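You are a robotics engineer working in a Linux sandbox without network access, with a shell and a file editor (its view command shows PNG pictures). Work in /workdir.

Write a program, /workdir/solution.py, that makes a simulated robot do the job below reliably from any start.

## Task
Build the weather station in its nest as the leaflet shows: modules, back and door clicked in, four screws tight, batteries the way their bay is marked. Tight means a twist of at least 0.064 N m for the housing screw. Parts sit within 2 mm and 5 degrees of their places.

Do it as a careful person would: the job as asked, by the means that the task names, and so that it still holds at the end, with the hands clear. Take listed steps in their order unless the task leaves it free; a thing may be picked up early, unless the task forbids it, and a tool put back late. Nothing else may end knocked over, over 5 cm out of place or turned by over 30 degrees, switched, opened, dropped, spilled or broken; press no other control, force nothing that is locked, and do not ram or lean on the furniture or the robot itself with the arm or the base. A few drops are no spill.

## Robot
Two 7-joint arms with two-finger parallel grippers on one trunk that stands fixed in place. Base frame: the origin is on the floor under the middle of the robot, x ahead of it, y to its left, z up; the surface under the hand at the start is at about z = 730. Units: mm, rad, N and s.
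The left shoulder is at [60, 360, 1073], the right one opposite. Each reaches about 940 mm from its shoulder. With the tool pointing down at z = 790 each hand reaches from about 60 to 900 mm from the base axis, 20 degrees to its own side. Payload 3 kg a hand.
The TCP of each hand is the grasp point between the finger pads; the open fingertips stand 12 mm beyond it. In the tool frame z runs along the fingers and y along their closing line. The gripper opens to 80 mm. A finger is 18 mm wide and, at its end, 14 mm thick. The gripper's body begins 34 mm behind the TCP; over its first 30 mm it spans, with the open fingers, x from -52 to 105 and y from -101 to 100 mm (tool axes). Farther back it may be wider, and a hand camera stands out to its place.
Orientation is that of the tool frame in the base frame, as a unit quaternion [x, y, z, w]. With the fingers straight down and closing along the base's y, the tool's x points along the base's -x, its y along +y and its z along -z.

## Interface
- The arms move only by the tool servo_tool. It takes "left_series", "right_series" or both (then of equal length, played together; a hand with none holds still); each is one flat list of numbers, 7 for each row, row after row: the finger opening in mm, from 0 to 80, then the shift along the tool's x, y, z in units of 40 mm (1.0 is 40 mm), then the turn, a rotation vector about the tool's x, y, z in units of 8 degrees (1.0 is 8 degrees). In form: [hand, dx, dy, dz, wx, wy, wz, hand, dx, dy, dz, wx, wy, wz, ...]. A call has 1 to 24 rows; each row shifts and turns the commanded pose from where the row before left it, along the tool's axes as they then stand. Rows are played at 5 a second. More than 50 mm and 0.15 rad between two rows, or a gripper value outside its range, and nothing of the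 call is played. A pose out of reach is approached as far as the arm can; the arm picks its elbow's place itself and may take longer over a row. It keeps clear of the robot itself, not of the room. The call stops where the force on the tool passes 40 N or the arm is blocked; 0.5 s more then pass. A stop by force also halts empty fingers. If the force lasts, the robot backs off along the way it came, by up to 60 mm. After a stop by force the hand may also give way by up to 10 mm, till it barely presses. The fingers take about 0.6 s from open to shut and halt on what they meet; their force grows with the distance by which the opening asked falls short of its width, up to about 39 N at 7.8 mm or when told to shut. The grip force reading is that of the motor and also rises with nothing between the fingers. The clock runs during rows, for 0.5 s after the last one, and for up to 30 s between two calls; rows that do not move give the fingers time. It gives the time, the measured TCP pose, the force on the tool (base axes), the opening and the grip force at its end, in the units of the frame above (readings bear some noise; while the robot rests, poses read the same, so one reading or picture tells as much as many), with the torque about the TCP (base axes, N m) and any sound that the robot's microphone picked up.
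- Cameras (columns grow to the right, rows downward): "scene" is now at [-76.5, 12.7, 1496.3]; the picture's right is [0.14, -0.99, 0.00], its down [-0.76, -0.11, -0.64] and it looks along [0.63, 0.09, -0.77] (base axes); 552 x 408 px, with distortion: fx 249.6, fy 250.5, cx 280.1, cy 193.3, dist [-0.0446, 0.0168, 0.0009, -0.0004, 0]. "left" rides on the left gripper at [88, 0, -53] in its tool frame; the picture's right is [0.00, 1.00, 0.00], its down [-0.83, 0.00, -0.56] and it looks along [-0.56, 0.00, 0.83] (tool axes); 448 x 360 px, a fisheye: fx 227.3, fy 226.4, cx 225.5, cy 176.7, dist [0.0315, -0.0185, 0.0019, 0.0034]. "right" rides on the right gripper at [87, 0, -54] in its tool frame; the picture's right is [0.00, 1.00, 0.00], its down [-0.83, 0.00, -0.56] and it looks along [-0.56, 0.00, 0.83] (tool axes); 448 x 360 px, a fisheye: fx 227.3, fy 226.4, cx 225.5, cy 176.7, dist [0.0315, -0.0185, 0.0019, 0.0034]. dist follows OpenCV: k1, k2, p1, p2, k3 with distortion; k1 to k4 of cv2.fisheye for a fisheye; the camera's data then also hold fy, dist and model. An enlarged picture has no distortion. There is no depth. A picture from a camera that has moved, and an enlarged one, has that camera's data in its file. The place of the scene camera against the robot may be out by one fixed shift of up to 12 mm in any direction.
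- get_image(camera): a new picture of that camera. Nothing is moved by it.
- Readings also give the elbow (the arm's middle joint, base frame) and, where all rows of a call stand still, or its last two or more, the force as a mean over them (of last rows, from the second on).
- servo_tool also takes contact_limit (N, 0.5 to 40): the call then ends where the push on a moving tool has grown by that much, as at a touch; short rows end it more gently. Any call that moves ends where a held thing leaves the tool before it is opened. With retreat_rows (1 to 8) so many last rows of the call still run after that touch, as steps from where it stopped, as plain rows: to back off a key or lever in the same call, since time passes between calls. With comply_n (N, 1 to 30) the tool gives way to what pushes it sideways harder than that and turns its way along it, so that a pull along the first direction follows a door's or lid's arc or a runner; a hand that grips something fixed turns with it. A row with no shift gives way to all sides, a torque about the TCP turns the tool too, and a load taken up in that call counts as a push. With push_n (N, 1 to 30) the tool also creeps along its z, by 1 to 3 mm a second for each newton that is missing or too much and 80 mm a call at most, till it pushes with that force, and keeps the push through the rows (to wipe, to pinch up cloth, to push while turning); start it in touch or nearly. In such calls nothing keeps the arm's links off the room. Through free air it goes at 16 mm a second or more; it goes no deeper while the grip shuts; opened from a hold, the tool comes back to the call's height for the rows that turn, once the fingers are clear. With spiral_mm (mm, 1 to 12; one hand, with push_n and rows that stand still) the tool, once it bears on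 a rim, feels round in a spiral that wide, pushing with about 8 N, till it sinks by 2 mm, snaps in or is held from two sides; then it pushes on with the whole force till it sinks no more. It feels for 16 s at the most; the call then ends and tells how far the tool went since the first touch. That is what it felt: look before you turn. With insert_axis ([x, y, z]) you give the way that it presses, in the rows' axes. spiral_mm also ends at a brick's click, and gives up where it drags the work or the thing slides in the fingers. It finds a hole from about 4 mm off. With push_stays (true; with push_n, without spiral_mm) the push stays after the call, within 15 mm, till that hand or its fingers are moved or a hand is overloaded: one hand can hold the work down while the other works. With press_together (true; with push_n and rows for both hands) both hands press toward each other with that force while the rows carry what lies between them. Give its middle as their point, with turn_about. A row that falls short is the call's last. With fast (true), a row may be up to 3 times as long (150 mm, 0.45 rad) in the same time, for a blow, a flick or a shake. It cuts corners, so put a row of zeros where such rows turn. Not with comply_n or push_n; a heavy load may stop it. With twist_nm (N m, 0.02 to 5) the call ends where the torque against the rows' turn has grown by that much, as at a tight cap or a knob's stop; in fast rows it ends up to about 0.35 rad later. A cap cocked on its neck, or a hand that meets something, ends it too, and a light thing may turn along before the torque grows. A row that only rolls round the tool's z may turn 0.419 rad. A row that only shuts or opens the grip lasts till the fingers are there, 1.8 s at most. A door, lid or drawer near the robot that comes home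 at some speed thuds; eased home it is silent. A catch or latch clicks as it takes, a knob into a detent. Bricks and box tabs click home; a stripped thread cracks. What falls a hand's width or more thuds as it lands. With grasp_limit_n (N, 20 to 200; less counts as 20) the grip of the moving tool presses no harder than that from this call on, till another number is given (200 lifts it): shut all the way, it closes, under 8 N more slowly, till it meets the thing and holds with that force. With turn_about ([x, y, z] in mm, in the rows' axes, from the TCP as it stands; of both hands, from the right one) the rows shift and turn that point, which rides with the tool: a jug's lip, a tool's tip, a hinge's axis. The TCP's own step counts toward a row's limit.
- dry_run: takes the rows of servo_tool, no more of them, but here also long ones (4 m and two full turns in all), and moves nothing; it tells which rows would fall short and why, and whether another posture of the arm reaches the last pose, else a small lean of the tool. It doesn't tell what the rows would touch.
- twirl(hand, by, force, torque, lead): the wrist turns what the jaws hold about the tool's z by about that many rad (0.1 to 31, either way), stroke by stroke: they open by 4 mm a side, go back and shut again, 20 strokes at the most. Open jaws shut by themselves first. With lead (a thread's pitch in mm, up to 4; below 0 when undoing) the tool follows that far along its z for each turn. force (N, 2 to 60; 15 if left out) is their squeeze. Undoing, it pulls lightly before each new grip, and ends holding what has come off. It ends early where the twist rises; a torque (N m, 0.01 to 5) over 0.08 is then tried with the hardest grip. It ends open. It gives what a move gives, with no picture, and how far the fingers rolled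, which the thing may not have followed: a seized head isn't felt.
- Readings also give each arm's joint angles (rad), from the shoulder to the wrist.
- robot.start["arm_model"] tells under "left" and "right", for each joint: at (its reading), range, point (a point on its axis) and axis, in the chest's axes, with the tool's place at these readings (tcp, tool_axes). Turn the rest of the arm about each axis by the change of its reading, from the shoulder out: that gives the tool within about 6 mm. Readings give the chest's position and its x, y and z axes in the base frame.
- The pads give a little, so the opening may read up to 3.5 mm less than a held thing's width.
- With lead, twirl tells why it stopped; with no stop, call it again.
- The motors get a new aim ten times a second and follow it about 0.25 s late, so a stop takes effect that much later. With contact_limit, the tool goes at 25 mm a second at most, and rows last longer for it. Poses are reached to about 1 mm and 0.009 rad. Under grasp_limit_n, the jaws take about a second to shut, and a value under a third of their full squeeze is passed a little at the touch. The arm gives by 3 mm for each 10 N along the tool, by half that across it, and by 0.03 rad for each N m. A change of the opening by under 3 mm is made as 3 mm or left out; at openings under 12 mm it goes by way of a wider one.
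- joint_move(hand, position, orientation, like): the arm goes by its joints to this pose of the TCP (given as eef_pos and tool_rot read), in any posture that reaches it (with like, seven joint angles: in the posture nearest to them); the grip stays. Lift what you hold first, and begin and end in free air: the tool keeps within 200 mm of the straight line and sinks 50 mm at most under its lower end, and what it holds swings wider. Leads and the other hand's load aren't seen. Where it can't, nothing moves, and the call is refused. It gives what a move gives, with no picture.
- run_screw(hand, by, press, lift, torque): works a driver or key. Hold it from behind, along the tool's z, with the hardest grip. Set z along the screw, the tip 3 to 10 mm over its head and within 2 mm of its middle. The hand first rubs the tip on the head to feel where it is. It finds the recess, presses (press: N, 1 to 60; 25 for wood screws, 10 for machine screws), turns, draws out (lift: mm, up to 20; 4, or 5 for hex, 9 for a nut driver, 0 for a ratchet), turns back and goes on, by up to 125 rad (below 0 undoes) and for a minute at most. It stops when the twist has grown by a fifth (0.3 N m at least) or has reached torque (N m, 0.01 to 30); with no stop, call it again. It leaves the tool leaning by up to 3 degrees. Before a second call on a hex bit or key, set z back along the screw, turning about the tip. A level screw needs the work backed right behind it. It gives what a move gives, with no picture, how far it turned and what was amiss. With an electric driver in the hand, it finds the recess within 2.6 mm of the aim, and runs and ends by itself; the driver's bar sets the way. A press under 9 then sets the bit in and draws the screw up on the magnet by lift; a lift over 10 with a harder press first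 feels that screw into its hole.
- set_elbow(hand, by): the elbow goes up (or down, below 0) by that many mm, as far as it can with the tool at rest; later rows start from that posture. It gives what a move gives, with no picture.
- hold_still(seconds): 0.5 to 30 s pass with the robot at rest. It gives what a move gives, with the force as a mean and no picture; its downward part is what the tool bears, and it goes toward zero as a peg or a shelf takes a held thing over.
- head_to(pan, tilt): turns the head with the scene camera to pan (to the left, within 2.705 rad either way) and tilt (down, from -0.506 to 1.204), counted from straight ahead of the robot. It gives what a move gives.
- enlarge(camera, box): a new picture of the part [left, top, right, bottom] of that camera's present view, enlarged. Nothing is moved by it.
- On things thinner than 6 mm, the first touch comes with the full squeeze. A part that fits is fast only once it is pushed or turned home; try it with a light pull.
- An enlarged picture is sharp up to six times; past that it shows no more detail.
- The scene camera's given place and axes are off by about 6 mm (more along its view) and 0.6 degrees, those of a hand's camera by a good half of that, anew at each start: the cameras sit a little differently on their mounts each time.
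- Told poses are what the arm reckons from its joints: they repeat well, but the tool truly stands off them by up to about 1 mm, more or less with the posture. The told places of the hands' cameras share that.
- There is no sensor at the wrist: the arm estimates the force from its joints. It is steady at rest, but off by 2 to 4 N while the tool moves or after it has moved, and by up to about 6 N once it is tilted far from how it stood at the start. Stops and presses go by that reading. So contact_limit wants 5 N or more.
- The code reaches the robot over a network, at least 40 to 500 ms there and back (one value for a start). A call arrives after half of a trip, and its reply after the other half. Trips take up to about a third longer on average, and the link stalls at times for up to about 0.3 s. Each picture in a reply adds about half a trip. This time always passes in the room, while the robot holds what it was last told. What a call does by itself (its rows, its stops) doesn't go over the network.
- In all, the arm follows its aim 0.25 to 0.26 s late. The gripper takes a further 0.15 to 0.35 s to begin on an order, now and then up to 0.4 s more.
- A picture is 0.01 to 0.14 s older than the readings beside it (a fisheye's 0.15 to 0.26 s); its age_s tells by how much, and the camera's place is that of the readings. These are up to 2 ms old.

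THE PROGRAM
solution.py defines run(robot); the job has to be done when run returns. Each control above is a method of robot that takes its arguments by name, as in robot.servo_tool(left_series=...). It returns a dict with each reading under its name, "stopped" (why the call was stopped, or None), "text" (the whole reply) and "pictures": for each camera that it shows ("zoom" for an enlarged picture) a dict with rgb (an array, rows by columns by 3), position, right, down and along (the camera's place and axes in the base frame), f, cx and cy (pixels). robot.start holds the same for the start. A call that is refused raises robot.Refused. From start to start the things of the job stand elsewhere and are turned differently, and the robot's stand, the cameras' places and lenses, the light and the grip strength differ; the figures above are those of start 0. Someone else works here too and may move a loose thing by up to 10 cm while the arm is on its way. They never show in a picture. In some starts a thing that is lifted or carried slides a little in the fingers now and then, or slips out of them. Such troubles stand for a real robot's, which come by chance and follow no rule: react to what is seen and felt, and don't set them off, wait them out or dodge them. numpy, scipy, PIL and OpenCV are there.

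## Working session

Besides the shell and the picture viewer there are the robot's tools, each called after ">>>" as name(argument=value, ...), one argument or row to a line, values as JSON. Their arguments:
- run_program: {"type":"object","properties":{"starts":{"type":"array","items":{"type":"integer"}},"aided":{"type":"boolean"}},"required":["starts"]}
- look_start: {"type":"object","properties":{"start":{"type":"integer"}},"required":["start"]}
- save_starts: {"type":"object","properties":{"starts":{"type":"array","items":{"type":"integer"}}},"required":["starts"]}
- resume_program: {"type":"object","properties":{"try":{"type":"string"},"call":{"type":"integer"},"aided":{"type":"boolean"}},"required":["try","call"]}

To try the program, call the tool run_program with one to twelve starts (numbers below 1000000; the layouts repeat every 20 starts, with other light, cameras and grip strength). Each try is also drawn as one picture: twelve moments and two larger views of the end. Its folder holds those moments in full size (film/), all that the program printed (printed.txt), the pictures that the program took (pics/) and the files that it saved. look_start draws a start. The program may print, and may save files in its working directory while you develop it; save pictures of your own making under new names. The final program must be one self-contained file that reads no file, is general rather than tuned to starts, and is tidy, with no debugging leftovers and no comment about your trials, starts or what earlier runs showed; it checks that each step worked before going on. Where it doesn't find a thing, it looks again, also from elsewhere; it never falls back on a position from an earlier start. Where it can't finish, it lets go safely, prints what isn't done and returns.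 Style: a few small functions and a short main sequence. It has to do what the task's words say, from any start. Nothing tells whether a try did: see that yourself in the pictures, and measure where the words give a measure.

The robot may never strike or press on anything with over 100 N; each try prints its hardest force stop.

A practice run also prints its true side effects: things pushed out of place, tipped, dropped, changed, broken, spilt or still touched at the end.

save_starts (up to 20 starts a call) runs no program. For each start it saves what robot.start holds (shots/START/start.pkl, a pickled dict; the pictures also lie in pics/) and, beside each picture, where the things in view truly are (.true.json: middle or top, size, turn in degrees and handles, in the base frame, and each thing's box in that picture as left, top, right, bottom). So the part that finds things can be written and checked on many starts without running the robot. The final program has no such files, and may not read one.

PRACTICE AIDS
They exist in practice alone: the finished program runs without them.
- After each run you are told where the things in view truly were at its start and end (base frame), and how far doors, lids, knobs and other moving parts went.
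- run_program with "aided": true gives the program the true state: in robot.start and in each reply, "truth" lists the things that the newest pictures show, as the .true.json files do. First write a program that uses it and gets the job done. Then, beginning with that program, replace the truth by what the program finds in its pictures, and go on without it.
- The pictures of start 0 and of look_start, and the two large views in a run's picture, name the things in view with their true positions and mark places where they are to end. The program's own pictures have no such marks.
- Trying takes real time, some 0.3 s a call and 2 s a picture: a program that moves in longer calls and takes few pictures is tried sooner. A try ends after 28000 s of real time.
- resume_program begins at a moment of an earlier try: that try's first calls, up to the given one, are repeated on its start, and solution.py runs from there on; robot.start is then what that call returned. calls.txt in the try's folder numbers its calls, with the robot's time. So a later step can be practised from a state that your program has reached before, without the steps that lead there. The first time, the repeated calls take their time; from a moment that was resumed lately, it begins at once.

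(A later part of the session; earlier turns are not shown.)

```bash
cd /workdir && cat src/h_job.py
```

```text
# ------------------------------------------------- the job

def free_hands(cell):
    """Lifts the hands from the work, and lays down whatever they hold."""
    for arm in cell.arms:
        if arm.load and not arm.holds():
            let_go(arm)
        arm.rise()
    for arm in cell.arms:
        if arm.load:
            lay_aside(arm)


def persist(cell, step, *arguments):
    """Does a step, and begins it anew when something goes wrong."""
    for _ in range(12):
        try:
            free_hands(cell)
            return step(cell, *arguments)
        except Trouble as trouble:
            print(f"Trying again: {trouble}.")
    raise Lost("it went wrong again and again")


def mount(cell, seat):
    part, goal = seat.part, cell.station @ seat.base.pose @ seat.pose
    way = choose(cell, part, [goal])
    arm, yaw = way.placer, yaw_of(planned_tool(way.placer, way, goal))
    goal = locate(arm, seat, yaw)
    fetch(way)
    clicks = cell.clicks
    insert(arm, goal)
    cell.last_seen[part.name] = Sighting(part.shape, goal, score=part is not screw)
    if part is screw:
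        thread(arm, goal)
    else:
        if seat.press is not None and cell.clicks == clicks:
            click_home(arm, goal @ inv(seat.pose) @ seat.press)
        offset = offset_from_seat(arm, part, goal, yaw)
        if norm(offset[:2]) > 2.5 or offset[2] > 1.8 or (seat.press is not None and cell.clicks == clicks):
            raise Trouble(f"the {part.name} is not home")
    cell.seated.append((part, seat.base.pose @ seat.pose))
    del cell.last_seen[part.name], cell.first_taken[part.name]


def drive(arm, seat, aside):
    """Sets the bit on a screw and turns it; gives why that ended, if it did before all turns were made.

    The dark bit is first measured beside the station, where the bench is bright."""
    beside = arm.cell.station @ at(-85, seat.pose[1, 3])
    yaw = arm.easy_yaw(beside) + 30
    hover(arm, beside[:3, 3], yaw)
    if not arm.check_load([(0, 0, 5)]) or norm(arm.load.pose[:2, 3]) > 12 or arm.load.slip[2, 3] > 10:
        raise Trouble("the screwdriver has slid in the fingers")
    over_head = apply(locate(arm, seat, yaw), (0, 0, 16 + 7))
    arm.lower(hand_at(over_head, yaw) @ at(*aside) @ at(*-arm.load.pose[:3, 3]), 3)
    return arm.cell.call("run_screw", hand=arm.name, by=15, press=10, lift=4, torque=0.08)["stopped"]


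def tighten(arm, seat):
    """Drives a screw till the twist rises; where the bit misses its recess, the aim is shifted a little."""
    aims = [(0, 0), (0, 0), (-1.5, 0), (1.5, 0), (0, 0)]
    for _ in range(10):
        stopped = drive(arm, seat, aims[0])
        if "twist has grown" in str(stopped):
            return
        aims = aims[bool(stopped):]
        if not aims:
            break
    raise Trouble("a screw does not come tight")


def tighten_all(cell, loose):
    """Tightens those of the loose screws that one hand reaches."""
    goals = [cell.station @ seat.base.pose @ seat.pose @ at(z=20) for seat in loose]
    way = choose(cell, driver, goals)
    fetch(way)
    for seat, goal in list(zip(loose, goals)):
        if way.placer.reaches(planned_tool(way.placer, way, goal)):
            tighten(way.placer, seat)
            loose[:] = [other for other in loose if other is not seat]


def return_driver(cell):
    """Sees to it that the screwdriver lies where it lay at first."""
    ends = [(0, 0, 0), (0, 0, 200)]
    for _ in range(3):
        way = choose(cell, driver, [cell.station @ at(z=50)])
        if norm(apply(way.pose, ends) - apply(cell.first_taken[driver.name].pose, ends), axis=1).max() < 25:
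            return
        take(way)
        put_back(way.arm)
    raise Trouble("the screwdriver is not in its place")


def battery_seats(cell):
    """Reads the bay's marks: the plus end of each cell goes where its picture is copper."""
    bay = cell.station @ IN_BACK.pose @ at(0, BAY_Y, 7)
    arm = min(cell.arms, key=lambda arm: arm.stretch(bay @ DOWN))
    hover(arm, bay[:3, 3], -90 * arm.side, 40, at(x=-75))
    view = arm.look(bay[:3, 3], 40)
    seats = []
    for x in BAY_X:
        ends = [apply(bay, [(x + dx, end * y, 0) for dx in range(-4, 5) for y in range(8, 20)]) for end in (-1, 1)]
        copper = [np.nanmean(view.sample(view.project(end)[None])[..., 2]) for end in ends]
        if not abs(copper[0] - copper[1]) > 0.1:
            raise Trouble("the marks in the bay can't be read")
        pose = at(x, BAY_Y, 14.5) @ turn(z=180 * np.argmax(copper)) @ turn(x=90)
        seats.append(Seat(battery, IN_BACK, pose, hand_at((x - 2 * np.sign(x), BAY_Y, 21.5), 0)))
    return seats


def find_station(cell):
    persist(cell, get_bearings)


def fit_housing(cell):
    for seat in HOUSING_SEATS:
        persist(cell, mount, seat)


def fit_screws(cell):
    persist(cell, find, driver)
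    for seat in SCREW_SEATS:
        persist(cell, mount, seat)
    loose = list(SCREW_SEATS)
    while loose:
        persist(cell, tighten_all, loose)
    persist(cell, return_driver)


def fit_batteries(cell):
    for seat in persist(cell, battery_seats) + [DOOR_SEAT]:
        persist(cell, mount, seat)


def run(robot):
    cell = Cell(robot)
    stages = [("finding the station", find_station), ("the inner parts and the back", fit_housing),
              ("the screws", fit_screws), ("the batteries and the door", fit_batteries)]
    try:
        while stages:
            stages[0][1](cell)
            stages.pop(0)
        print("The weather station is built.")
    except (Trouble, Lost, robot.Refused) as reason:
        print(f"Stopped, because {reason}. Not done: {'; '.join(name for name, _ in stages)}.")
    try:
        free_hands(cell)
        cell.park()
    except (Trouble, robot.Refused) as reason:
        print(f"The hands are not parked, because {reason}.")
```

```bash
cd /workdir && cat src/e_robot.py
```

```text
# ------------------------------------------------- the robot

TIP = 12.0
TABLE = 730.0
MAT = TABLE + 8
CLEAR = TABLE + 63


def camera_of(picture):
    camera = at(*picture["position"])
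    camera[:3, :3] = Rotation.from_matrix(np.c_[picture["right"], picture["down"], picture["along"]]).as_matrix()
    return camera


class Camera:
    """carrier gives the told pose of what the camera rides on.

    Told poses are put right by a correction in the camera's frame, and a shift that the carrier shares."""

    def __init__(self, robot, name, carrier):
        self.robot, self.name, self.carrier = robot, name, carrier
        self.lens = robot.get_image(camera=name)["pictures"][name]
        self.mount = inv(carrier()) @ camera_of(self.lens)
        self.shift, self.correction = np.eye(4), np.eye(4)
        self.gain = balance(self.lens["rgb"])

    def look(self, points, margin):
        """An enlarged view of these points, and of margin mm round them."""
        seen = apply(inv(self.shift @ self.carrier() @ self.mount @ self.correction), np.atleast_2d(points))
        distance = norm(seen, axis=1, keepdims=True)
        if self.lens.get("model") == "fisheye":
            rays = seen[:, :2] / norm(seen[:, :2], axis=1, keepdims=True) * np.arccos(seen[:, 2:] / distance)
        else:
            rays = seen[:, :2] / seen[:, 2:]
        centre, size = np.array([self.lens["cx"], self.lens["cy"]]), np.array(self.lens["rgb"].shape[1::-1])
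        low = np.clip(centre + self.lens["f"] * (rays - margin / distance).min(0), 0, size - 40)
        high = np.clip(centre + self.lens["f"] * (rays + margin / distance).max(0), low + 40, size)
        picture = self.robot.enlarge(camera=self.name, box=[int(v) for v in (*low, *high)])["pictures"]["zoom"]
        return View(tones(balanced(picture["rgb"], self.gain)), self.shift @ camera_of(picture) @ self.correction,
                    picture["f"], (picture["cx"], picture["cy"]))


@dataclass
class Load:
    """A held part, and its pose in the tool frame: now, and as it was gripped."""
    part: Part
    grip: Grip
    pose: np.ndarray
    gripped: np.ndarray = None

    @property
    def slip(self):
        """Where the fingertips ought to be on the part, seen from where they are."""
        return at(z=-TIP) @ self.pose @ self.grip.tips

    def corners(self):
        return apply(self.pose, corners_of(self.part.shape))


class Arm:
    def __init__(self, cell, name, side):
        self.cell, self.name, self.side = cell, name, side
        self.shoulder = np.array([60, 360 * side, 1073])
        self.home = hand_at((380, 520 * side, 950), -30 * side)
        self.camera = Camera(cell.robot, name, self.told_pose)
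        self.jaws, self.load, self.posture = min(self.width, 80), None, None

    def reading(self, name):
        return self.cell.reply[f"{self.name}_{name}"]

    def told_pose(self):
        pose = at(*self.reading("eef_pos"))
        pose[:3, :3] = Rotation.from_quat(self.reading("tool_rot")).as_matrix()
        return pose

    @property
    def pose(self):
        return self.camera.shift @ self.told_pose()

    @property
    def width(self):
        return self.reading("opening")

    @property
    def other(self):
        return self.cell.arms[self.side > 0]

    def bearing(self, tool):
        dx, dy, _ = tool[:3, 3] - self.shoulder
        return np.degrees(np.arctan2(dy, dx))

    def easy_yaw(self, tool):
        """The yaw in the middle of the wrist's range, with the tool at this place."""
        return self.bearing(tool) - 45 * self.side

    def twist(self, tool):
        return abs(wrap(yaw_of(tool) - self.easy_yaw(tool)))

    def stretch(self, tool):
        """How far the arm's wrist is from its shoulder."""
        wrist = apply(tool, [0, 0, -207]) - self.shoulder
        along = wrist @ tool[:3, 2]
        return np.hypot(along, norm(wrist - along * tool[:3, 2]) - 88)

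    def outline(self):
        """Corners of the fingertips, then points round the gripper's body."""
        body = rect(104, 202) + rect(104, 70) + rect(50, 60, 80)
        return np.vstack([prism("", rect(18, self.jaws + 28), TIP).corners, prism("", body, -34).corners])

    def reaches(self, tool):
        """Whether the tool gets there, clear of the mat, the walls, and the leaflet and tall boxes behind the mat."""
        x, y, z = (apply(tool, self.outline()) - (*self.cell.station[:2, 3], TABLE)).T
        room = np.minimum(195 + 0.78 * z, 212 + np.maximum(y + 405, 0))
        return self.stretch(tool) < 712 and (x < room).all() and abs(y + 40).max() < 650 and z[4:].min() > 16

    def within_reach(self, tool):
        inward = (self.shoulder - tool[:3, 3]) * [1, 1, 0]
        return next(near for near in (at(*inward * share) @ tool for share in np.arange(0, 1, 0.01))
                    if self.reaches(near))

    def overhang(self, tool):
        """How far the hand, turned like this, and its load hang below the TCP."""
        corners = np.vstack([self.outline(), self.load.corners()]) if self.load else self.outline()
        return -(corners @ tool[2, :3]).min()

    def clear_height(self, tool):
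        return CLEAR + self.overhang(tool)

    def over(self, tool):
        """That pose, raised to the height at which hand and load clear the work."""
        return at(z=self.clear_height(tool) - tool[2, 3]) @ tool

    def play(self, rows, **options):
        series = [float(value) for row in rows for value in (self.jaws, *row)]
        return self.cell.call("servo_tool", **{self.name + "_series": series}, **options)

    def move(self, *goals, unwind=False):
        """Goes through these poses in straight lines; with unwind, to the last one the wrist's easy way round."""
        def station(pose, yaw_near):
            lean, yaw = lean_and_yaw(pose @ DOWN)
            return np.r_[pose[:3, 3], lean[:2], wrap(yaw, yaw_near)]

        roll = np.degrees(self.reading("joint angles")[6])
        path = [station(self.pose, self.bearing(self.pose) + self.side * roll)]
        for goal in goals:
            end = station(goal, path[-1][5])
            if unwind and abs(end[5] - self.easy_yaw(goal)) > 186:
                end = station(goal, self.easy_yaw(goal))
            way = end - path[-1]
            rows = int(max(norm(way[:3]) / 45, (norm(way[3:5]) + abs(way[5])) / 8.3)) + 1
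            path += list(np.linspace(path[-1], end, rows + 1)[1:])
        poses = [at(*p[:3]) @ turn(*p[3:5]) @ turn(z=p[5]) @ DOWN for p in path]
        steps = [inv(a) @ b for a, b in zip(poses, poses[1:])]
        rows = [np.r_[step[:3, 3] / 40, rotvec(step) / 8] for step in steps] + [np.zeros(6)] * min(len(steps), 3)
        for k in range(0, len(rows), 24):
            if stopped := self.play(rows[k:k + 24])["stopped"]:
                raise Trouble(f"the {self.name} hand was stopped: {stopped}")

    def is_at(self, goal):
        error = inv(goal) @ self.pose
        return norm(error[:3, 3]) < 4 and norm(rotvec(error)) < 2

    def go(self, *goals, unwind=False):
        """Moves, and makes sure that the hand arrives."""
        self.move(*goals, unwind=unwind)
        for _ in range(4):
            if not self.is_at(goals[-1]):
                self.move(goals[-1])
        if not self.is_at(goals[-1]):
            raise Trouble(f"the {self.name} hand fell short of its aim")

    def rise(self):
        if (missing := self.clear_height(self.pose) - self.pose[2, 3]) > 5:
            self.go(at(z=missing) @ self.pose)

    def travel(self, goal):
        """Goes to a pose over the top of the work; far moves and turns are made away from what stands behind it."""
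        if goal is not self.home and not self.other.load:
            self.other.park()
        self.rise()
        start, level = self.pose, max(self.clear_height(self.pose), self.clear_height(goal), goal[2, 3])
        path = [at(z=max(level - start[2, 3], 0)) @ start, at(z=level - goal[2, 3]) @ goal]
        if norm(rotvec(inv(start) @ goal)) > 10 or norm((goal - start)[:2, 3]) > 80 or self.twist(goal) > 150:
            path[1:1] = [at(x=min(self.cell.station[0, 3] + 95 - pose[0, 3], 0)) @ pose for pose in path]
        path.append(goal)
        self.go(*[b for a, b in zip([start] + path, path[:-1]) if not np.allclose(a, b)], goal, unwind=True)

    def park(self):
        """Takes the hand out of the way, and unwinds the shoulder if its joints have drifted."""
        if not self.is_at(self.home):
            self.travel(self.home)
        self.posture = self.posture or list(self.reading("joint angles"))
        if abs(self.reading("joint angles")[2] - self.posture[2]) > 0.6:
            with contextlib.suppress(self.cell.robot.Refused):
                self.cell.call("joint_move", hand=self.name, position=self.reading("eef_pos"),
                               orientation=self.reading("tool_rot"), like=self.posture)

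    def lower(self, goal, start, up=UP):
        """Goes in short steps from start mm before the goal to it; gives how far before it the hand was held up."""
        self.go(at(*up * start) @ goal)
        for height in np.linspace(start, 0, int(start / 3.5) + 2)[1:]:
            self.move(at(*up * height) @ goal)
            left = (self.pose - goal)[:3, 3] @ up
            if left > height + 2:
                break
        if left > height + 1:
            self.move(at(*up * (left - height)) @ self.pose)
        return left

    def press(self):
        """Pushes harder by steps till a catch clicks, easing off whatever would drag the work sideways."""
        start, clicks = self.pose, self.cell.clicks
        for options in [dict(push_n=force) for force in (8, 14, 20, 25, 30, 30)] + [{}, {}]:
            if self.cell.clicks == clicks:
                force = np.array(self.reading("contact_force"))
                dx, dy, _ = ((start - self.pose)[:3, 3] + 0.15 * force) @ start[:3, :3]
                self.play([np.array([dx, dy, 0 if options else 1.2, 0, 0, 0]) / 40] + [np.zeros(6)] * 5, **options)

    def roll(self, angle, step):
        rows = int(abs(angle) / step) + 1
        self.play([np.array([0, 0, 0, 0, 0, angle / rows / 8])] * rows)

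    def grip(self, jaws):
        self.jaws = jaws
        self.play([np.zeros(6)])

    def holds(self):
        return bool(self.load) and self.width > max(self.load.grip.width - 4, 0.6)

    def close_on(self, part, grip, pose):
        """Shuts the fingers, which centre the part and square it up, and notes how it then lies in them."""
        self.grip(0)
        slip = Load(part, grip, inv(self.pose) @ pose).slip
        held = at(slip[0, 3], 0, slip[2, 3] + TIP) @ turn(y=rotvec(slip)[1]) @ inv(grip.tips)
        self.load = Load(part, grip, held, held)
        if not self.holds() or self.width > grip.opening - 6:
            self.release()
            raise Trouble(f"the {part.name} was not gripped")

    def release(self):
        self.load = None
        self.grip(min(self.width + 10, 80))

    def look(self, points, margin):
        view = self.camera.look(points, margin)
        view.hide(fingers(self.width), self.pose)
        return view

    def check_load(self, *details):
        """Looks at how the part really lies in the fingers, and closely at these points of it; tells if that is clear."""
        load = self.load
        if not self.holds():
            raise Trouble(f"the {load.part.name} has slipped out")
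        views = [self.look(apply(self.pose @ load.pose, points), 12) for points in (corners_of(load.part.shape), *details)]
        for view in views:
            view.camera = self.camera.mount @ self.camera.correction
        slides = [at(), at(z=5), at(z=10), turn(x=2), turn(x=-2), turn(y=4), turn(y=-4), turn(y=12), turn(y=-12)]
        guesses = [load.gripped] + [slide @ load.pose for slide in slides if not is_tiny(load.part.shape)]
        pose, quality = best_fit(views, load.part.shape, guesses, np.array([0.4, 0.2, 1.2, 0.4, 2, 0.6]))
        if quality > 0.35:
            load.pose = pose
        return quality > 0.35 or is_tiny(load.part.shape)


class Cell:
    """The robot, and what it knows of the workplace."""

    def __init__(self, robot):
        self.robot, self.clicks = robot, 0
        self.station = at(570, 0, TABLE + 15)
        self.seated, self.blocked, self.last_seen, self.first_taken = [], [], {}, {}
        self.call("head_to", pan=0, tilt=0.8)
        self.head = Camera(robot, "scene", at)
        self.arms = [Arm(self, "left", 1), Arm(self, "right", -1)]

    def call(self, tool, **arguments):
        self.reply = getattr(self.robot, tool)(**arguments)
        self.clicks += "snap" in self.reply["text"]
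        return self.reply

    def park(self):
        for arm in sorted(self.arms, key=lambda arm: -arm.pose[2, 3]):
            arm.park()
```

```bash
cd /workdir && cat src/d_parts.py src/f_find.py
```

```text
# ------------------------------------------------- how each part is handled

@dataclass
class Grip:
    """Where the fingertips go on a part, to "fit" it, to "pass" it to the other hand, or only to "shift" it.

    width is the opening that is read in the hold; slack, how much higher the fingers may be held up."""
    role: str
    tips: np.ndarray
    width: float
    opening: float
    slack: float = 2.0


def fitting(point, yaw, width, frame=np.eye(4)):
    """A grip from above, with the hand either way round."""
    return [Grip("fit", frame @ hand_at(point, yaw + flip), width, min(width + 11, 80)) for flip in (0, 180)]


def tipped(along, tilt):
    """The level frame at this point of the z axis of a part that lies tipped about its x."""
    return at(z=along) @ turn(x=-tilt)


def passing(tilt, along, depth, width, yaws=(-90,)):
    """A grip from above on a tipped part, which leaves room for the grip that fits it."""
    return [Grip("pass", tipped(along, tilt) @ hand_at((0, 0, -depth), yaw), width, width + 11, 1.5) for yaw in yaws]


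def resting(shape, *tilts):
    """The shape's poses over the origin of a level top, tipped about its x by these angles."""
    outlines = [apply(turn(x=tilt), corners_of(shape))[:, 1:] for tilt in tilts]
    return [(shape, at(0, -(yz.min(0) + yz.max(0))[0] / 2, -yz[:, 1].min()) @ turn(x=tilt))
            for yz, tilt in zip(outlines, tilts)]


@dataclass
class Part:
    """stop: how far over its seat the part is let go; slack: how much higher it may be held up and yet be in.

    spin: the smallest turn about its z that leaves it the same.
    rests: the ways it may be laid out, each with what is then seen; tumbles: further ways after a fall."""
    name: str
    shape: list
    grips: list
    stop: float
    slack: float
    spin: int = 360
    rests: list = None
    tumbles: tuple = ()


glass = Part("display glass", GLASS, fitting((0, -4.7, 0.5), 90, 42.2), 10, 1.7)
backlight = Part("backlight", BACKLIGHT, fitting((0, -4.7, 0.5), 90, 42.2), 7, 1.7)
speaker = Part("speaker", SPEAKER,
               fitting((0, 0, 9.2), 0, 13) + passing(119, -5, 7, 25) + passing(180, 4, 0, 25),
               0, 2.1, spin=30, tumbles=(119, 180))
board = Part("main board", BOARD, fitting((0, 26, 3), 90, 17.2), 0, 2)
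keys = Part("key block", KEYS,
            fitting((0, 0, 6), 90, 38.7) + passing(90, -5, 4, 38.7) + passing(180, 8, 0, 11, (0,)),
            0, 1.7, spin=180, tumbles=(90, 180))
radio = Part("radio module", RADIO,
             fitting((0, 0, 5), 90, 29) + passing(90, -5.8, 6, 29) + passing(-90, -5.8, 6, 29, (90,))
             + passing(180, 6, 0, 17, (0, 180)),
             1, 1.4, tumbles=(90, -90, 180))
pressure = Part("pressure module", PRESSURE,
                fitting((0, 0, 5.4), 90, 13.2) + passing(90, -5.5, 5, 13.2) + passing(180, 3, 0, 13.2, (0,)),
                1, 1.4, spin=90, rests=resting(PRESSURE, 0, 90), tumbles=(180,))
back = Part("back", BACK, fitting((0, 10, 10), 90, 71), 1.5, 0.9)
screw = Part("screw", SCREW,
             fitting((0, 0, 11.8), 90, 6) + passing(80, -2, 1.2, 2) + passing(180, 7, 0, 2, (0,)),
             4, 3.5, spin=30, rests=[(RACKED, at(z=4))] + resting(SCREW, 80), tumbles=(0, 180))
battery = Part("battery", BATTERY, fitting((0, 0, -1.8), 90, 12.8, tipped(0, 90)), 11, 2.5, rests=resting(BATTERY, 90))
door = Part("battery door", DOOR, fitting((0, 0, 2.6), 90, 2), 1.3, 1.5, spin=180)
driver = Part("screwdriver", DRIVER, fitting((0, 0, 162.5), 90, 33.2) + passing(86.5, 126, 12, 28),
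              0, 0, spin=90, rests=resting(DRIVER, 86.5))


@dataclass
class Base:
    """What a part is fitted to, and its pose in the station."""
    shape: list
    pose: np.ndarray


@dataclass
class Seat:
    """A part's pose on its base, and where the fingertips are when they have clicked it home."""
    part: Part
    base: Base
    pose: np.ndarray
    press: np.ndarray = None


IN_FRONT, ON_BOARD, IN_BACK = Base(FRONT, at()), Base(BOARD, at(0, -3.15, 12.2)), Base(BACK, at(z=11))
HOUSING_SEATS = [
    Seat(glass, IN_FRONT, at(0, 15, 3.5)),
    Seat(backlight, IN_FRONT, at(0, 15, 6.5)),
    Seat(speaker, IN_FRONT, at(0, -96, 4)),
    Seat(board, IN_FRONT, ON_BOARD.pose),
    Seat(keys, ON_BOARD, at(0, 1, 1.6)),
    Seat(radio, ON_BOARD, at(0, -28, 1.6), hand_at((0, -28, 13.6), 90)),
    Seat(pressure, ON_BOARD, at(0, -55.9, 1.6), hand_at((0, -55.9, 13.6), 90)),
    Seat(back, IN_FRONT, IN_BACK.pose, hand_at((0, 20, 35), 90))]
SCREW_SEATS = [Seat(screw, IN_BACK, at(*hole, 12)) for hole in HOLES]
DOOR_SEAT = Seat(door, IN_BACK, at(0, 66.6, 21.7), hand_at((0, 66.6, 27.7), 0))
BAY_X, BAY_Y = (-9.1, 9.1), 66.5
# ------------------------------------------------- finding things

def square(middle, half):
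    return np.array([(*corner, 0) for corner in rect(2 * half, 2 * half)]) + middle


def middle_of(shape, pose):
    return apply(pose, extent(shape)[0])


def in_nest(cell, points, margin=0):
    return (abs(apply(inv(cell.station), points)[..., :2]) < (50 + margin, 125 + margin)).all(-1)


def hover(arm, point, yaw, extra=0.0, aside=np.eye(4)):
    """Brings the hand over a point, or as near to that as it gets."""
    tool = hand_at((*point[:2], 0), yaw) @ aside
    arm.travel(arm.within_reach(at(z=arm.clear_height(tool) + extra) @ tool))


def feel_level(arm, station):
    """How much higher than expected the shut fingers meet the nest's plate."""
    tool = hand_at(apply(station, (-48, 40, TIP + 1.3)), 0)
    arm.grip(0)
    arm.travel(at(z=50) @ tool)
    excess = arm.lower(at(z=-6) @ tool, 15) - 6
    arm.rise()
    return excess


def spot_station(cell):
    cell.park()
    view = cell.head.look(square(cell.station[:3, 3], 330), 0)
    return best_match(view, NEST, [cell.station @ turn(z=yaw) for yaw in range(-40, 41, 4)], 220)


def get_bearings(cell):
    """Finds the station, and corrects each camera and hand so that all of them have it at the same place."""
    seen = cell.station = spot_station(cell)
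    for arm in cell.arms:
        arm.grip(60)
        hover(arm, cell.station[:3, 3], 0, 130)
        view = arm.look(apply(cell.station, corners_of(NEST)), 50)
        rough = best_match(view, NEST, [cell.station @ turn(z=yaw) for yaw in range(-6, 7, 2)], 60)
        views = [view for yaw in (0, -90, -180) for view in close_views(arm, FRONT, rough, yaw * arm.side)]
        correction, station = calibrate(views, rough)
        if fit(views, FRONT, station, np.ones(6))[1] < 0.5:
            raise Trouble("the station is not seen clearly")
        if arm is cell.arms[0]:
            cell.station = station
        excess = feel_level(arm, station) * UP
        arm.camera.correction = arm.camera.correction @ at(*excess @ views[0].camera[:3, :3]) @ correction
        arm.camera.shift = at(*(cell.station - station)[:3, 3] - excess) @ arm.camera.shift
    cell.head.shift = at(*(cell.station - seen)[:3, 3]) @ cell.head.shift


@dataclass
class Sighting:
    """What is seen of a part, where, and how sure that is."""
    shape: list
    pose: np.ndarray
    score: float = 0.0

    @property
    def middle(self):
        return middle_of(self.shape, self.pose)


def likeliest(sightings, count):
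    """The best of these that lie apart."""
    best = []
    for new in sorted(sightings, key=lambda sighting: -sighting.score):
        if len(best) < count and all(norm((new.middle - old.middle)[:2]) > 8 for old in best):
            best.append(new)
    return best


def leeway(shape):
    """How far a guess at a loose thing may be out. A tiny one shows too little to tell its height and slant."""
    return np.array([4, 4, 0.1, 0.3, 0.3, 8] if is_tiny(shape) else [4, 4, 3, 3, 3, 6])


def sightings(cell, view, part, spots, reach):
    """Where round the spots the view seems to show a loose part of this kind.

    One that has been in hand may have fallen: it may lie any way up, and on the station."""
    view, fallen = copy.deepcopy(view), part.name in cell.first_taken
    for other, pose in cell.seated:
        if other is part:
            view.hide(part.shape, cell.station @ pose)
    for name, other in cell.last_seen.items():
        if name != part.name:
            view.hide(other.shape, other.pose)
    rests, places = part.rests or resting(part.shape, 0), [(*spot[:2], MAT) for spot in spots]
    if fallen:
        rests = rests + resting(part.shape, *part.tumbles)
        places += [(x, y, z + dz) for x, y, z in places if in_nest(cell, (x, y, z), reach) for dz in (14, 28, 42)]
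    else:
        view.image[view.draw(NEST, cell.station)[0] == 0] = np.nan
    found = []
    for shape, rest in rests:
        yaws = range(0, 360, 4 if is_long(shape) else 10)
        matches = [Sighting(shape, pose, score) for place in places for score, pose in
                   search(view, shape, [at(*place) @ turn(z=yaw) @ rest for yaw in yaws], reach)]
        for seen in likeliest(matches, 25):
            on_station = fallen and in_nest(cell, seen.middle, 10)
            seen.score *= 0.8 if on_station and not is_tiny(shape) else aloneness(view, shape, seen.pose)
            found += [seen] * (shape is not RACKED or not on_station)
    found = sorted(found, key=lambda seen: -seen.score)[:12]
    for seen in found:
        seen.score *= np.sqrt(fit([view], seen.shape, seen.pose, np.array([3, 3, 3, 4, 4, 6]), (3, 2, 1.2, 0.8))[1])
    return found


def likely_spots(cell, part):
    """Where the part was last, then where the head's camera seems to show it, then all over the bench."""
    if part.name in cell.last_seen:
        yield cell.last_seen[part.name].middle
        del cell.last_seen[part.name]
    cell.park()
    tiles = [apply(cell.station, (x, y, -7)) for y in (0, -220, 220, -440, 440) for x in (-110, 110)]
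    half = 115 + extent(part.shape)[1]
    found = [seen for tile in tiles for seen in sightings(cell, cell.head.look(square(tile, half), 0), part, [tile], 115)]
    yield from [seen.middle for seen in likeliest(found, 3)] + tiles


def close_views(arm, shape, pose, yaw):
    """Two views of a thing, or of each end of a long one, with the hand turned as it will work there."""
    corners, middle = corners_of(shape), extent(shape)[0]
    length = np.eye(3)[np.ptp(corners, axis=0).argmax()] * (np.ptp(corners, axis=0).max() / 2 - 25)
    views = []
    for spot in apply(pose, [middle - length, middle + length] if is_long(shape) else [middle]):
        for extra, aside in ((20, at(-55, 25)), (0, at())):
            hover(arm, spot, yaw, extra, aside)
            views.append(arm.look(spot, 48))
    return views


def identify(views, guess, eye):
    """Checks in close views what was seen from the eye; it may lie higher or lower, and aslant unless it is tiny."""
    shape, middle = guess.shape, guess.middle
    sight = (middle - eye) / (middle - eye)[2]
    tilts = [(0, 0)] if is_tiny(shape) else [(0, 0), (14, 0), (-14, 0), (0, 14), (0, -14)]
    trials = [at(*middle + dz * sight) @ turn(*tilt) @ at(*-middle) @ guess.pose for tilt in tilts for dz in (0, -8, 8, 4)]
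    pose, quality = best_fit(views, shape, trials, leeway(shape))
    if is_tiny(shape):
        quality *= 1.5 * np.mean([aloneness(view, shape, pose) for view in views])
    return Sighting(shape, pose, quality + min(guess.score, 0.3) / 2)


def find(cell, part):
    """A loose part, and views of what lies round it."""
    for spot in likely_spots(cell, part):
        arm = min(cell.arms, key=lambda arm: norm(spot - arm.shoulder))
        hover(arm, spot, arm.bearing(at(*spot)), 90)
        wide = arm.look(square(spot, 115 + extent(part.shape)[1]), 0)
        guesses = [cell.last_seen[part.name]] if part.name in cell.last_seen else []
        guesses += sightings(cell, wide, part, patch(spot, 80, 80).reshape(-1, 3), 42)
        for guess in likeliest([guess for guess in guesses if guess.score > 0.1], 3):
            views = close_views(arm, guess.shape, guess.pose, arm.bearing(at(*guess.middle)))
            seen = max((identify(views, rival, wide.camera[:3, 3]) for rival in guesses
                        if norm((rival.middle - guess.middle)[:2]) < 12), key=lambda seen: seen.score)
            if seen.score > 0.5:
                cell.last_seen[part.name] = Sighting(seen.shape, seen.pose)
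                for view in [wide, *views]:
                    view.hide(seen.shape, seen.pose)
                return seen, [wide, *views]
    raise Lost(f"no {part.name} is to be found")


def locate(arm, seat, yaw):
    """Measures the seat's base from where the hand will work; gives the seat's pose."""
    cell, base = arm.cell, seat.base
    guess = cell.station @ base.pose
    shape, pose = (base.shape, guess) if is_long(seat.part.shape) else (seat.part.shape, guess @ seat.pose)
    views = close_views(arm, shape, pose, yaw)
    pose, quality = fit(views, base.shape, guess, np.array([3, 3, 1.5, 0.2, 0.2, 1]))
    if quality < 0.3:
        cell.station = spot_station(cell)
        raise Trouble("the station is not where it was")
    cell.station = pose @ inv(base.pose)
    return pose @ seat.pose
```

```bash
cd /workdir && cat dev/shim.py; cat build.py
```

```text
# ================= development shim (not part of the final program) =================
import time as _time, pickle as _pickle, traceback as _tb
np.set_printoptions(precision=1, suppress=True, linewidth=200)
_S = dict(n=0, t=0.0, truth=[], log=None, cell=None, k=0)
_NAMES = {id(v): k for k, v in globals().items() if k in
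          'FRONT NEST GLASS BACKLIGHT SPEAKER BOARD PRESSURE RADIO KEYS BACK SCREW BATTERY DOOR DRIVER RACKED'.split()}
_TRUE = dict(FRONT='front housing', NEST='front housing', GLASS='display glass', BACKLIGHT='backlight panel', SPEAKER='speaker', BOARD='main board', PRESSURE='pressure module',
             RADIO='radio module', KEYS='key block', BACK='back housing', SCREW='housing screw', BATTERY='copper battery', DOOR='battery door', DRIVER='screwdriver', RACKED='housing screw', SCREW_HEAD='housing screw')
def _log(*a):
    if _S['log'] is None: _S['log'] = open('log.txt', 'w')
    _S['log'].write('#%d %.0fs ' % (_S['n'], _S['t']) + ' '.join(str(x) for x in a) + '\n'); _S['log'].flush()
def _ps(T):
    l, y = lean_and_yaw(T); return '%s lean%s yaw%.1f' % (T[:3, 3], l[:2], y)
def _ts(T):
    l, y = lean_and_yaw(T @ DOWN); return '%s lean%s yaw%.0f' % (T[:3, 3], l[:2], y)
class _Robot:
    def __init__(s, r): s.r, s.Refused, s.start = r, r.Refused, r.start
    def __getattr__(s, name):
        def f(**k):
            _S['n'] += 1
            if _S['t'] > CAP: raise SystemError('dev cap')
            rep = getattr(s.r, name)(**k)
            _S['t'] = rep.get('time', _S['t'])
            if rep.get('truth') and rep.get('pictures'): _S['truth'] = rep['truth']
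            extra = [l for l in rep['text'].split('\n') if not l.startswith(('left_', 'right_', 'time', 'chest', 'head'))]
            if name not in ('enlarge', 'get_image') and (name != 'servo_tool' or 'push_n' in k or 'twist_nm' in k or any('joints allow' not in l and 'stops so far' not in l for l in extra)):
                h = k.get('hand') or ('left' if 'left_series' in k else 'right')
                _log('   ', name, h, k.get('push_n', ''), rep.get(h + '_eef_pos'), 'F', rep.get(h + '_contact_force'), 'T', rep.get(h + '_wrist_torque'), ' | '.join(l for l in extra if 'joints allow' not in l)[:300])
            return rep
        return f
def _rgb(view):
    L, a, b = np.moveaxis(np.nan_to_num(view.image, nan=-1), -1, 0); rg = L + b / 3
    return np.clip((np.exp(np.dstack([rg - b, rg - a / 2, rg + a / 2])) - .1) * 255, 0, 255).astype(np.uint8)
def _overlay(views, shape, pose, tag):
    ims = []
    for view in views:
        im = (255 * (_rgb(view) / 255.) ** .7).astype(np.uint8)
        for u in view.project(apply(pose, outline_points(view,shape,pose,4*view.grain_at(apply(pose,corners_of(shape))))[0])): cv2.circle(im, tuple(np.int32(u * 16)), 8, (0, 0, 255), -1, cv2.LINE_AA, 4)
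        for u in find_edges(view, shape, pose, .8).found: cv2.circle(im, tuple(np.int32(u * 16)), 6, (0, 255, 0), -1, cv2.LINE_AA, 4)
        ims.append(cv2.resize(im, (int(im.shape[1] * 448 / im.shape[0]), 448)))
    cv2.imwrite('f%04d_%s.jpg' % (_S['n'], tag), np.hstack(ims), [cv2.IMWRITE_JPEG_QUALITY, 85])
def _truth(name, point):
    c = [t for t in _S['truth'] if _TRUE[name] in t['name'] and 'rest' not in t['name']]
    if not c: return ''
    t = min(c, key=lambda t: norm(np.array(t['centre']) - point))
    return 'TRUE d=%s yaw%s tilt%s' % (point - t['centre'], t['yaw'], t['tilt'])
def _wrap(name, post, owner=None):
    old = getattr(owner, name) if owner else globals()[name]
    def new(*a, **k):
        r = old(*a, **k)
        try: post(r, *a, **k)
        except Exception: _log('shim error', _tb.format_exc()[-300:])
        return r
    if owner: setattr(owner, name, new)
    else: globals()[name] = new
import sys as _sys
def _keep(who, name, views, guess, r, more=None):
    with open('keep.pkl', 'ab') as f: _pickle.dump(dict(n=_S['n'], k=_S['k'], who=who, name=name, views=[dict(v.info, camera=v.camera) for v in views], guess=guess, result=r, more=more, truth=_S['truth']), f)
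def _looked(v, cam, points, margin): v.info = dict(n=_S['n'], cam=cam.name, tool=cam.shift @ cam.carrier(), corr=cam.correction, shift=cam.shift, mount=cam.mount, w=_S['cell'].reply.get(cam.name + '_opening'))
_wrap('look', _looked, Camera)
_wrap('call', lambda r, cell, *a, **k: _S.update(cell=cell), Cell)
def _fit(r, views, shape, guess, freedom, *a, **k):
    who = _sys._getframe(2).f_code.co_name; name = _NAMES[id(shape)]
    if who == 'sightings': return
    if who == 'best_fit': _log('      try q%.2f' % r[1], _ps(r[0])); return
    if who == 'identify': return
    if isinstance(guess, list): guess = guess[0]
    m = middle_of(shape, r[0]); d = m - middle_of(shape, guess)
    if who == 'check_load':
        _log('  fit', who, name, 'q%.2f' % r[1], 'moved', d, rotvec(r[0] @ inv(guess)))
    else: _log('  fit', who, name, 'q%.2f' % r[1], 'moved', d, rotvec(r[0] @ inv(guess)), _ps(r[0]), _truth(name, m))
    _overlay(views, shape, r[0], who + '_' + name)
    _keep(who, name, views, guess, r, freedom)
_wrap('fit', _fit)
_wrap('best_fit', _fit)
def _ident(r, views, guess, eye):
    name = _NAMES[id(r.shape)]; _keep('identify', name, views, guess.pose, (r.pose, r.score), eye)
    _log('  identify', views[0].info['cam'], name, 's%.2f q%.2f' % (guess.score, r.score), _ps(r.pose), _truth(name, r.middle)); _overlay(views, r.shape, r.pose, 'identify_' + name)
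_wrap('identify', _ident)
def _matches(r, cell, view, part, spot, reach):
    r = likeliest(r, 4); _keep('matches', _NAMES[id(part.shape)], [view], spot, [(m.score, m.pose) for m in r])
    s = ' '.join('%.2f%s' % (m.score, m.middle[:2].round()) for m in r)
    if _sys._getframe(2).f_code.co_name == 'find': _log('  hand matches', s)
    elif r and r[0].score > .15: _log('     head matches', s)
_wrap('sightings', _matches)
def _cal(r, nest, st):
    _log('calibrate', r[0][:3, 3], rotvec(r[0]).round(2).tolist(), _ps(r[1]), _truth('NEST', apply(r[1], (0, 0, 16))))
_wrap('feel_level', lambda r, *a: _log('level', r))
_wrap('calibrate', _cal)
_wrap('lower', lambda r, arm, goal, start, up=UP: _log('  lower', arm.name, 'left %.1f' % r, 'err', (arm.pose - goal)[:3, 3], rotvec(arm.pose @ inv(goal)), _ts(arm.pose), 'F', arm.cell.reply[arm.name + '_contact_force']), Arm)
_wrap('travel', lambda r, arm, goal: abs(arm.cell.reply[arm.name + '_joint angles'][2]) > 1.5 and _log('  POSTURE', arm.name, _ts(arm.pose), arm.cell.reply[arm.name + '_joint angles'], arm.cell.reply[arm.name + '_elbow']), Arm)
_wrap('close_on', lambda r, arm, part, grip, pose: _log('  gripped', arm.name, part.name, grip.role, 'w', arm.width, 'slip', arm.load.slip[:3, 3], rotvec(arm.load.slip)), Arm)
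_wrap('check_load', lambda r, arm, *d: _log('    slip', arm.load.slip[:3, 3], rotvec(arm.load.slip), 'w', arm.width, _truth(_NAMES[id(arm.load.part.shape)], middle_of(arm.load.part.shape, arm.pose @ arm.load.pose))), Arm)
_wrap('roll', lambda r, arm, a, s: a > 0 and abs(arm.reading('wrist_torque')[2]) > .45 and _log('      roll', round(a), 'yaw %.0f' % yaw_of(arm.pose), 'w', arm.width, arm.reading('wrist_torque'), arm.reading('joint angles')), Arm)
def _drove(r, arm, seat, aside):
    tip = inv(arm.cell.station @ seat.base.pose @ seat.pose @ at(z=16)) @ arm.pose @ arm.load.pose
    yaw = arm.easy_yaw(arm.cell.station @ at(-85, seat.pose[1, 3])) + 30
    T = [t for t in _S['truth'] if 'housing screw' in t['name'] and 'rest' not in t['name']]
    g = (arm.cell.station @ seat.base.pose @ seat.pose)[:3, 3]
    _log('  DROVE', seat.pose[:2, 3], 'aside', aside, 'tip in tool axes', tip[:3, 3] @ hand_at((0, 0, 0), yaw)[:3, :3], r, 'true', min(T, key=lambda t: norm(t['centre'] - g))['centre'] if T else '')
_wrap('drive', _drove)
_take, _mount, _Cell, _run, _persist = take, mount, Cell, run, persist
def take(way):
    _log(' TAKE', way.part.name, way.grip.role, way.arm.name, 'pitch', way.pitch, 'placer', way.placer and way.placer.name, 'twist %.0f stretch %.0f open %.0f' % (way.arm.twist(way.tool), way.arm.stretch(way.tool), way.grip.opening))
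    return _take(way)
def mount(cell, seat):
    k = _S['k']
    if k < SKIP:
        cell.seated.append((seat.part, seat.base.pose @ seat.pose)); _S['k'] += 1; return
    if k >= STOP: raise Lost('dev stop')
    _log('MOUNT', k, seat.part.name, 'state', repr([T.round(6).tolist() for T in [cell.station] + [T for c in (cell.head, cell.arms[0].camera, cell.arms[1].camera) for T in (c.shift, c.correction, c.mount)]]))
    _mount(cell, seat); _S['k'] += 1
_print = print
def print(*a):
    _log('PRINT', *a); _print('#%d k%d' % (_S['n'], _S['k']), *a)
if STATE:
    def get_bearings(cell):
        cell.station, *R = map(np.array, STATE)
        for k, c in enumerate((cell.head, cell.arms[0].camera, cell.arms[1].camera)): c.shift, c.correction, c.mount = R[3 * k:3 * k + 3]
def run(robot):
    t = _time.time()
    try: _run(_Robot(robot))
    except SystemError: print('dev cap')
    except Exception: print(_tb.format_exc()[-900:])
    print('real %.0f s, cpu %.0f s, sim %.0f s' % (_time.time() - t, _time.process_time(), _S['t']))
"""build.py [dev [key=value ...]]"""
import glob, sys
text = "\n\n".join(open(f).read().rstrip("\n") + "\n" for f in sorted(glob.glob("/workdir/src/*.py")))
if len(sys.argv) > 1:
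    o = dict(SKIP=0, STOP=99, KEEP=0, CAP=3600, STATE=None, FROM=None, EXTRA=None)
    o.update(a.split("=", 1) for a in sys.argv[2:])
    if o["FROM"]:
        line = [l for l in open(f"/workdir/runs/{o['FROM']}/log.txt") if f" MOUNT {o['SKIP']} " in l][0]
        o["STATE"] = line.split(" state ")[1].strip(); print("resume at call", line.split()[0])
    text += "\n" + "".join(f"{k} = {o[k]}\n" for k in ("SKIP", "STOP", "KEEP", "STATE", "CAP")) + open("/workdir/dev/shim.py").read()
    if o["EXTRA"]: text += open(o["EXTRA"]).read()
open("/workdir/solution.py", "w").write(text)
compile(text, "solution.py", "exec"); print(len(text.splitlines()), "lines")
```

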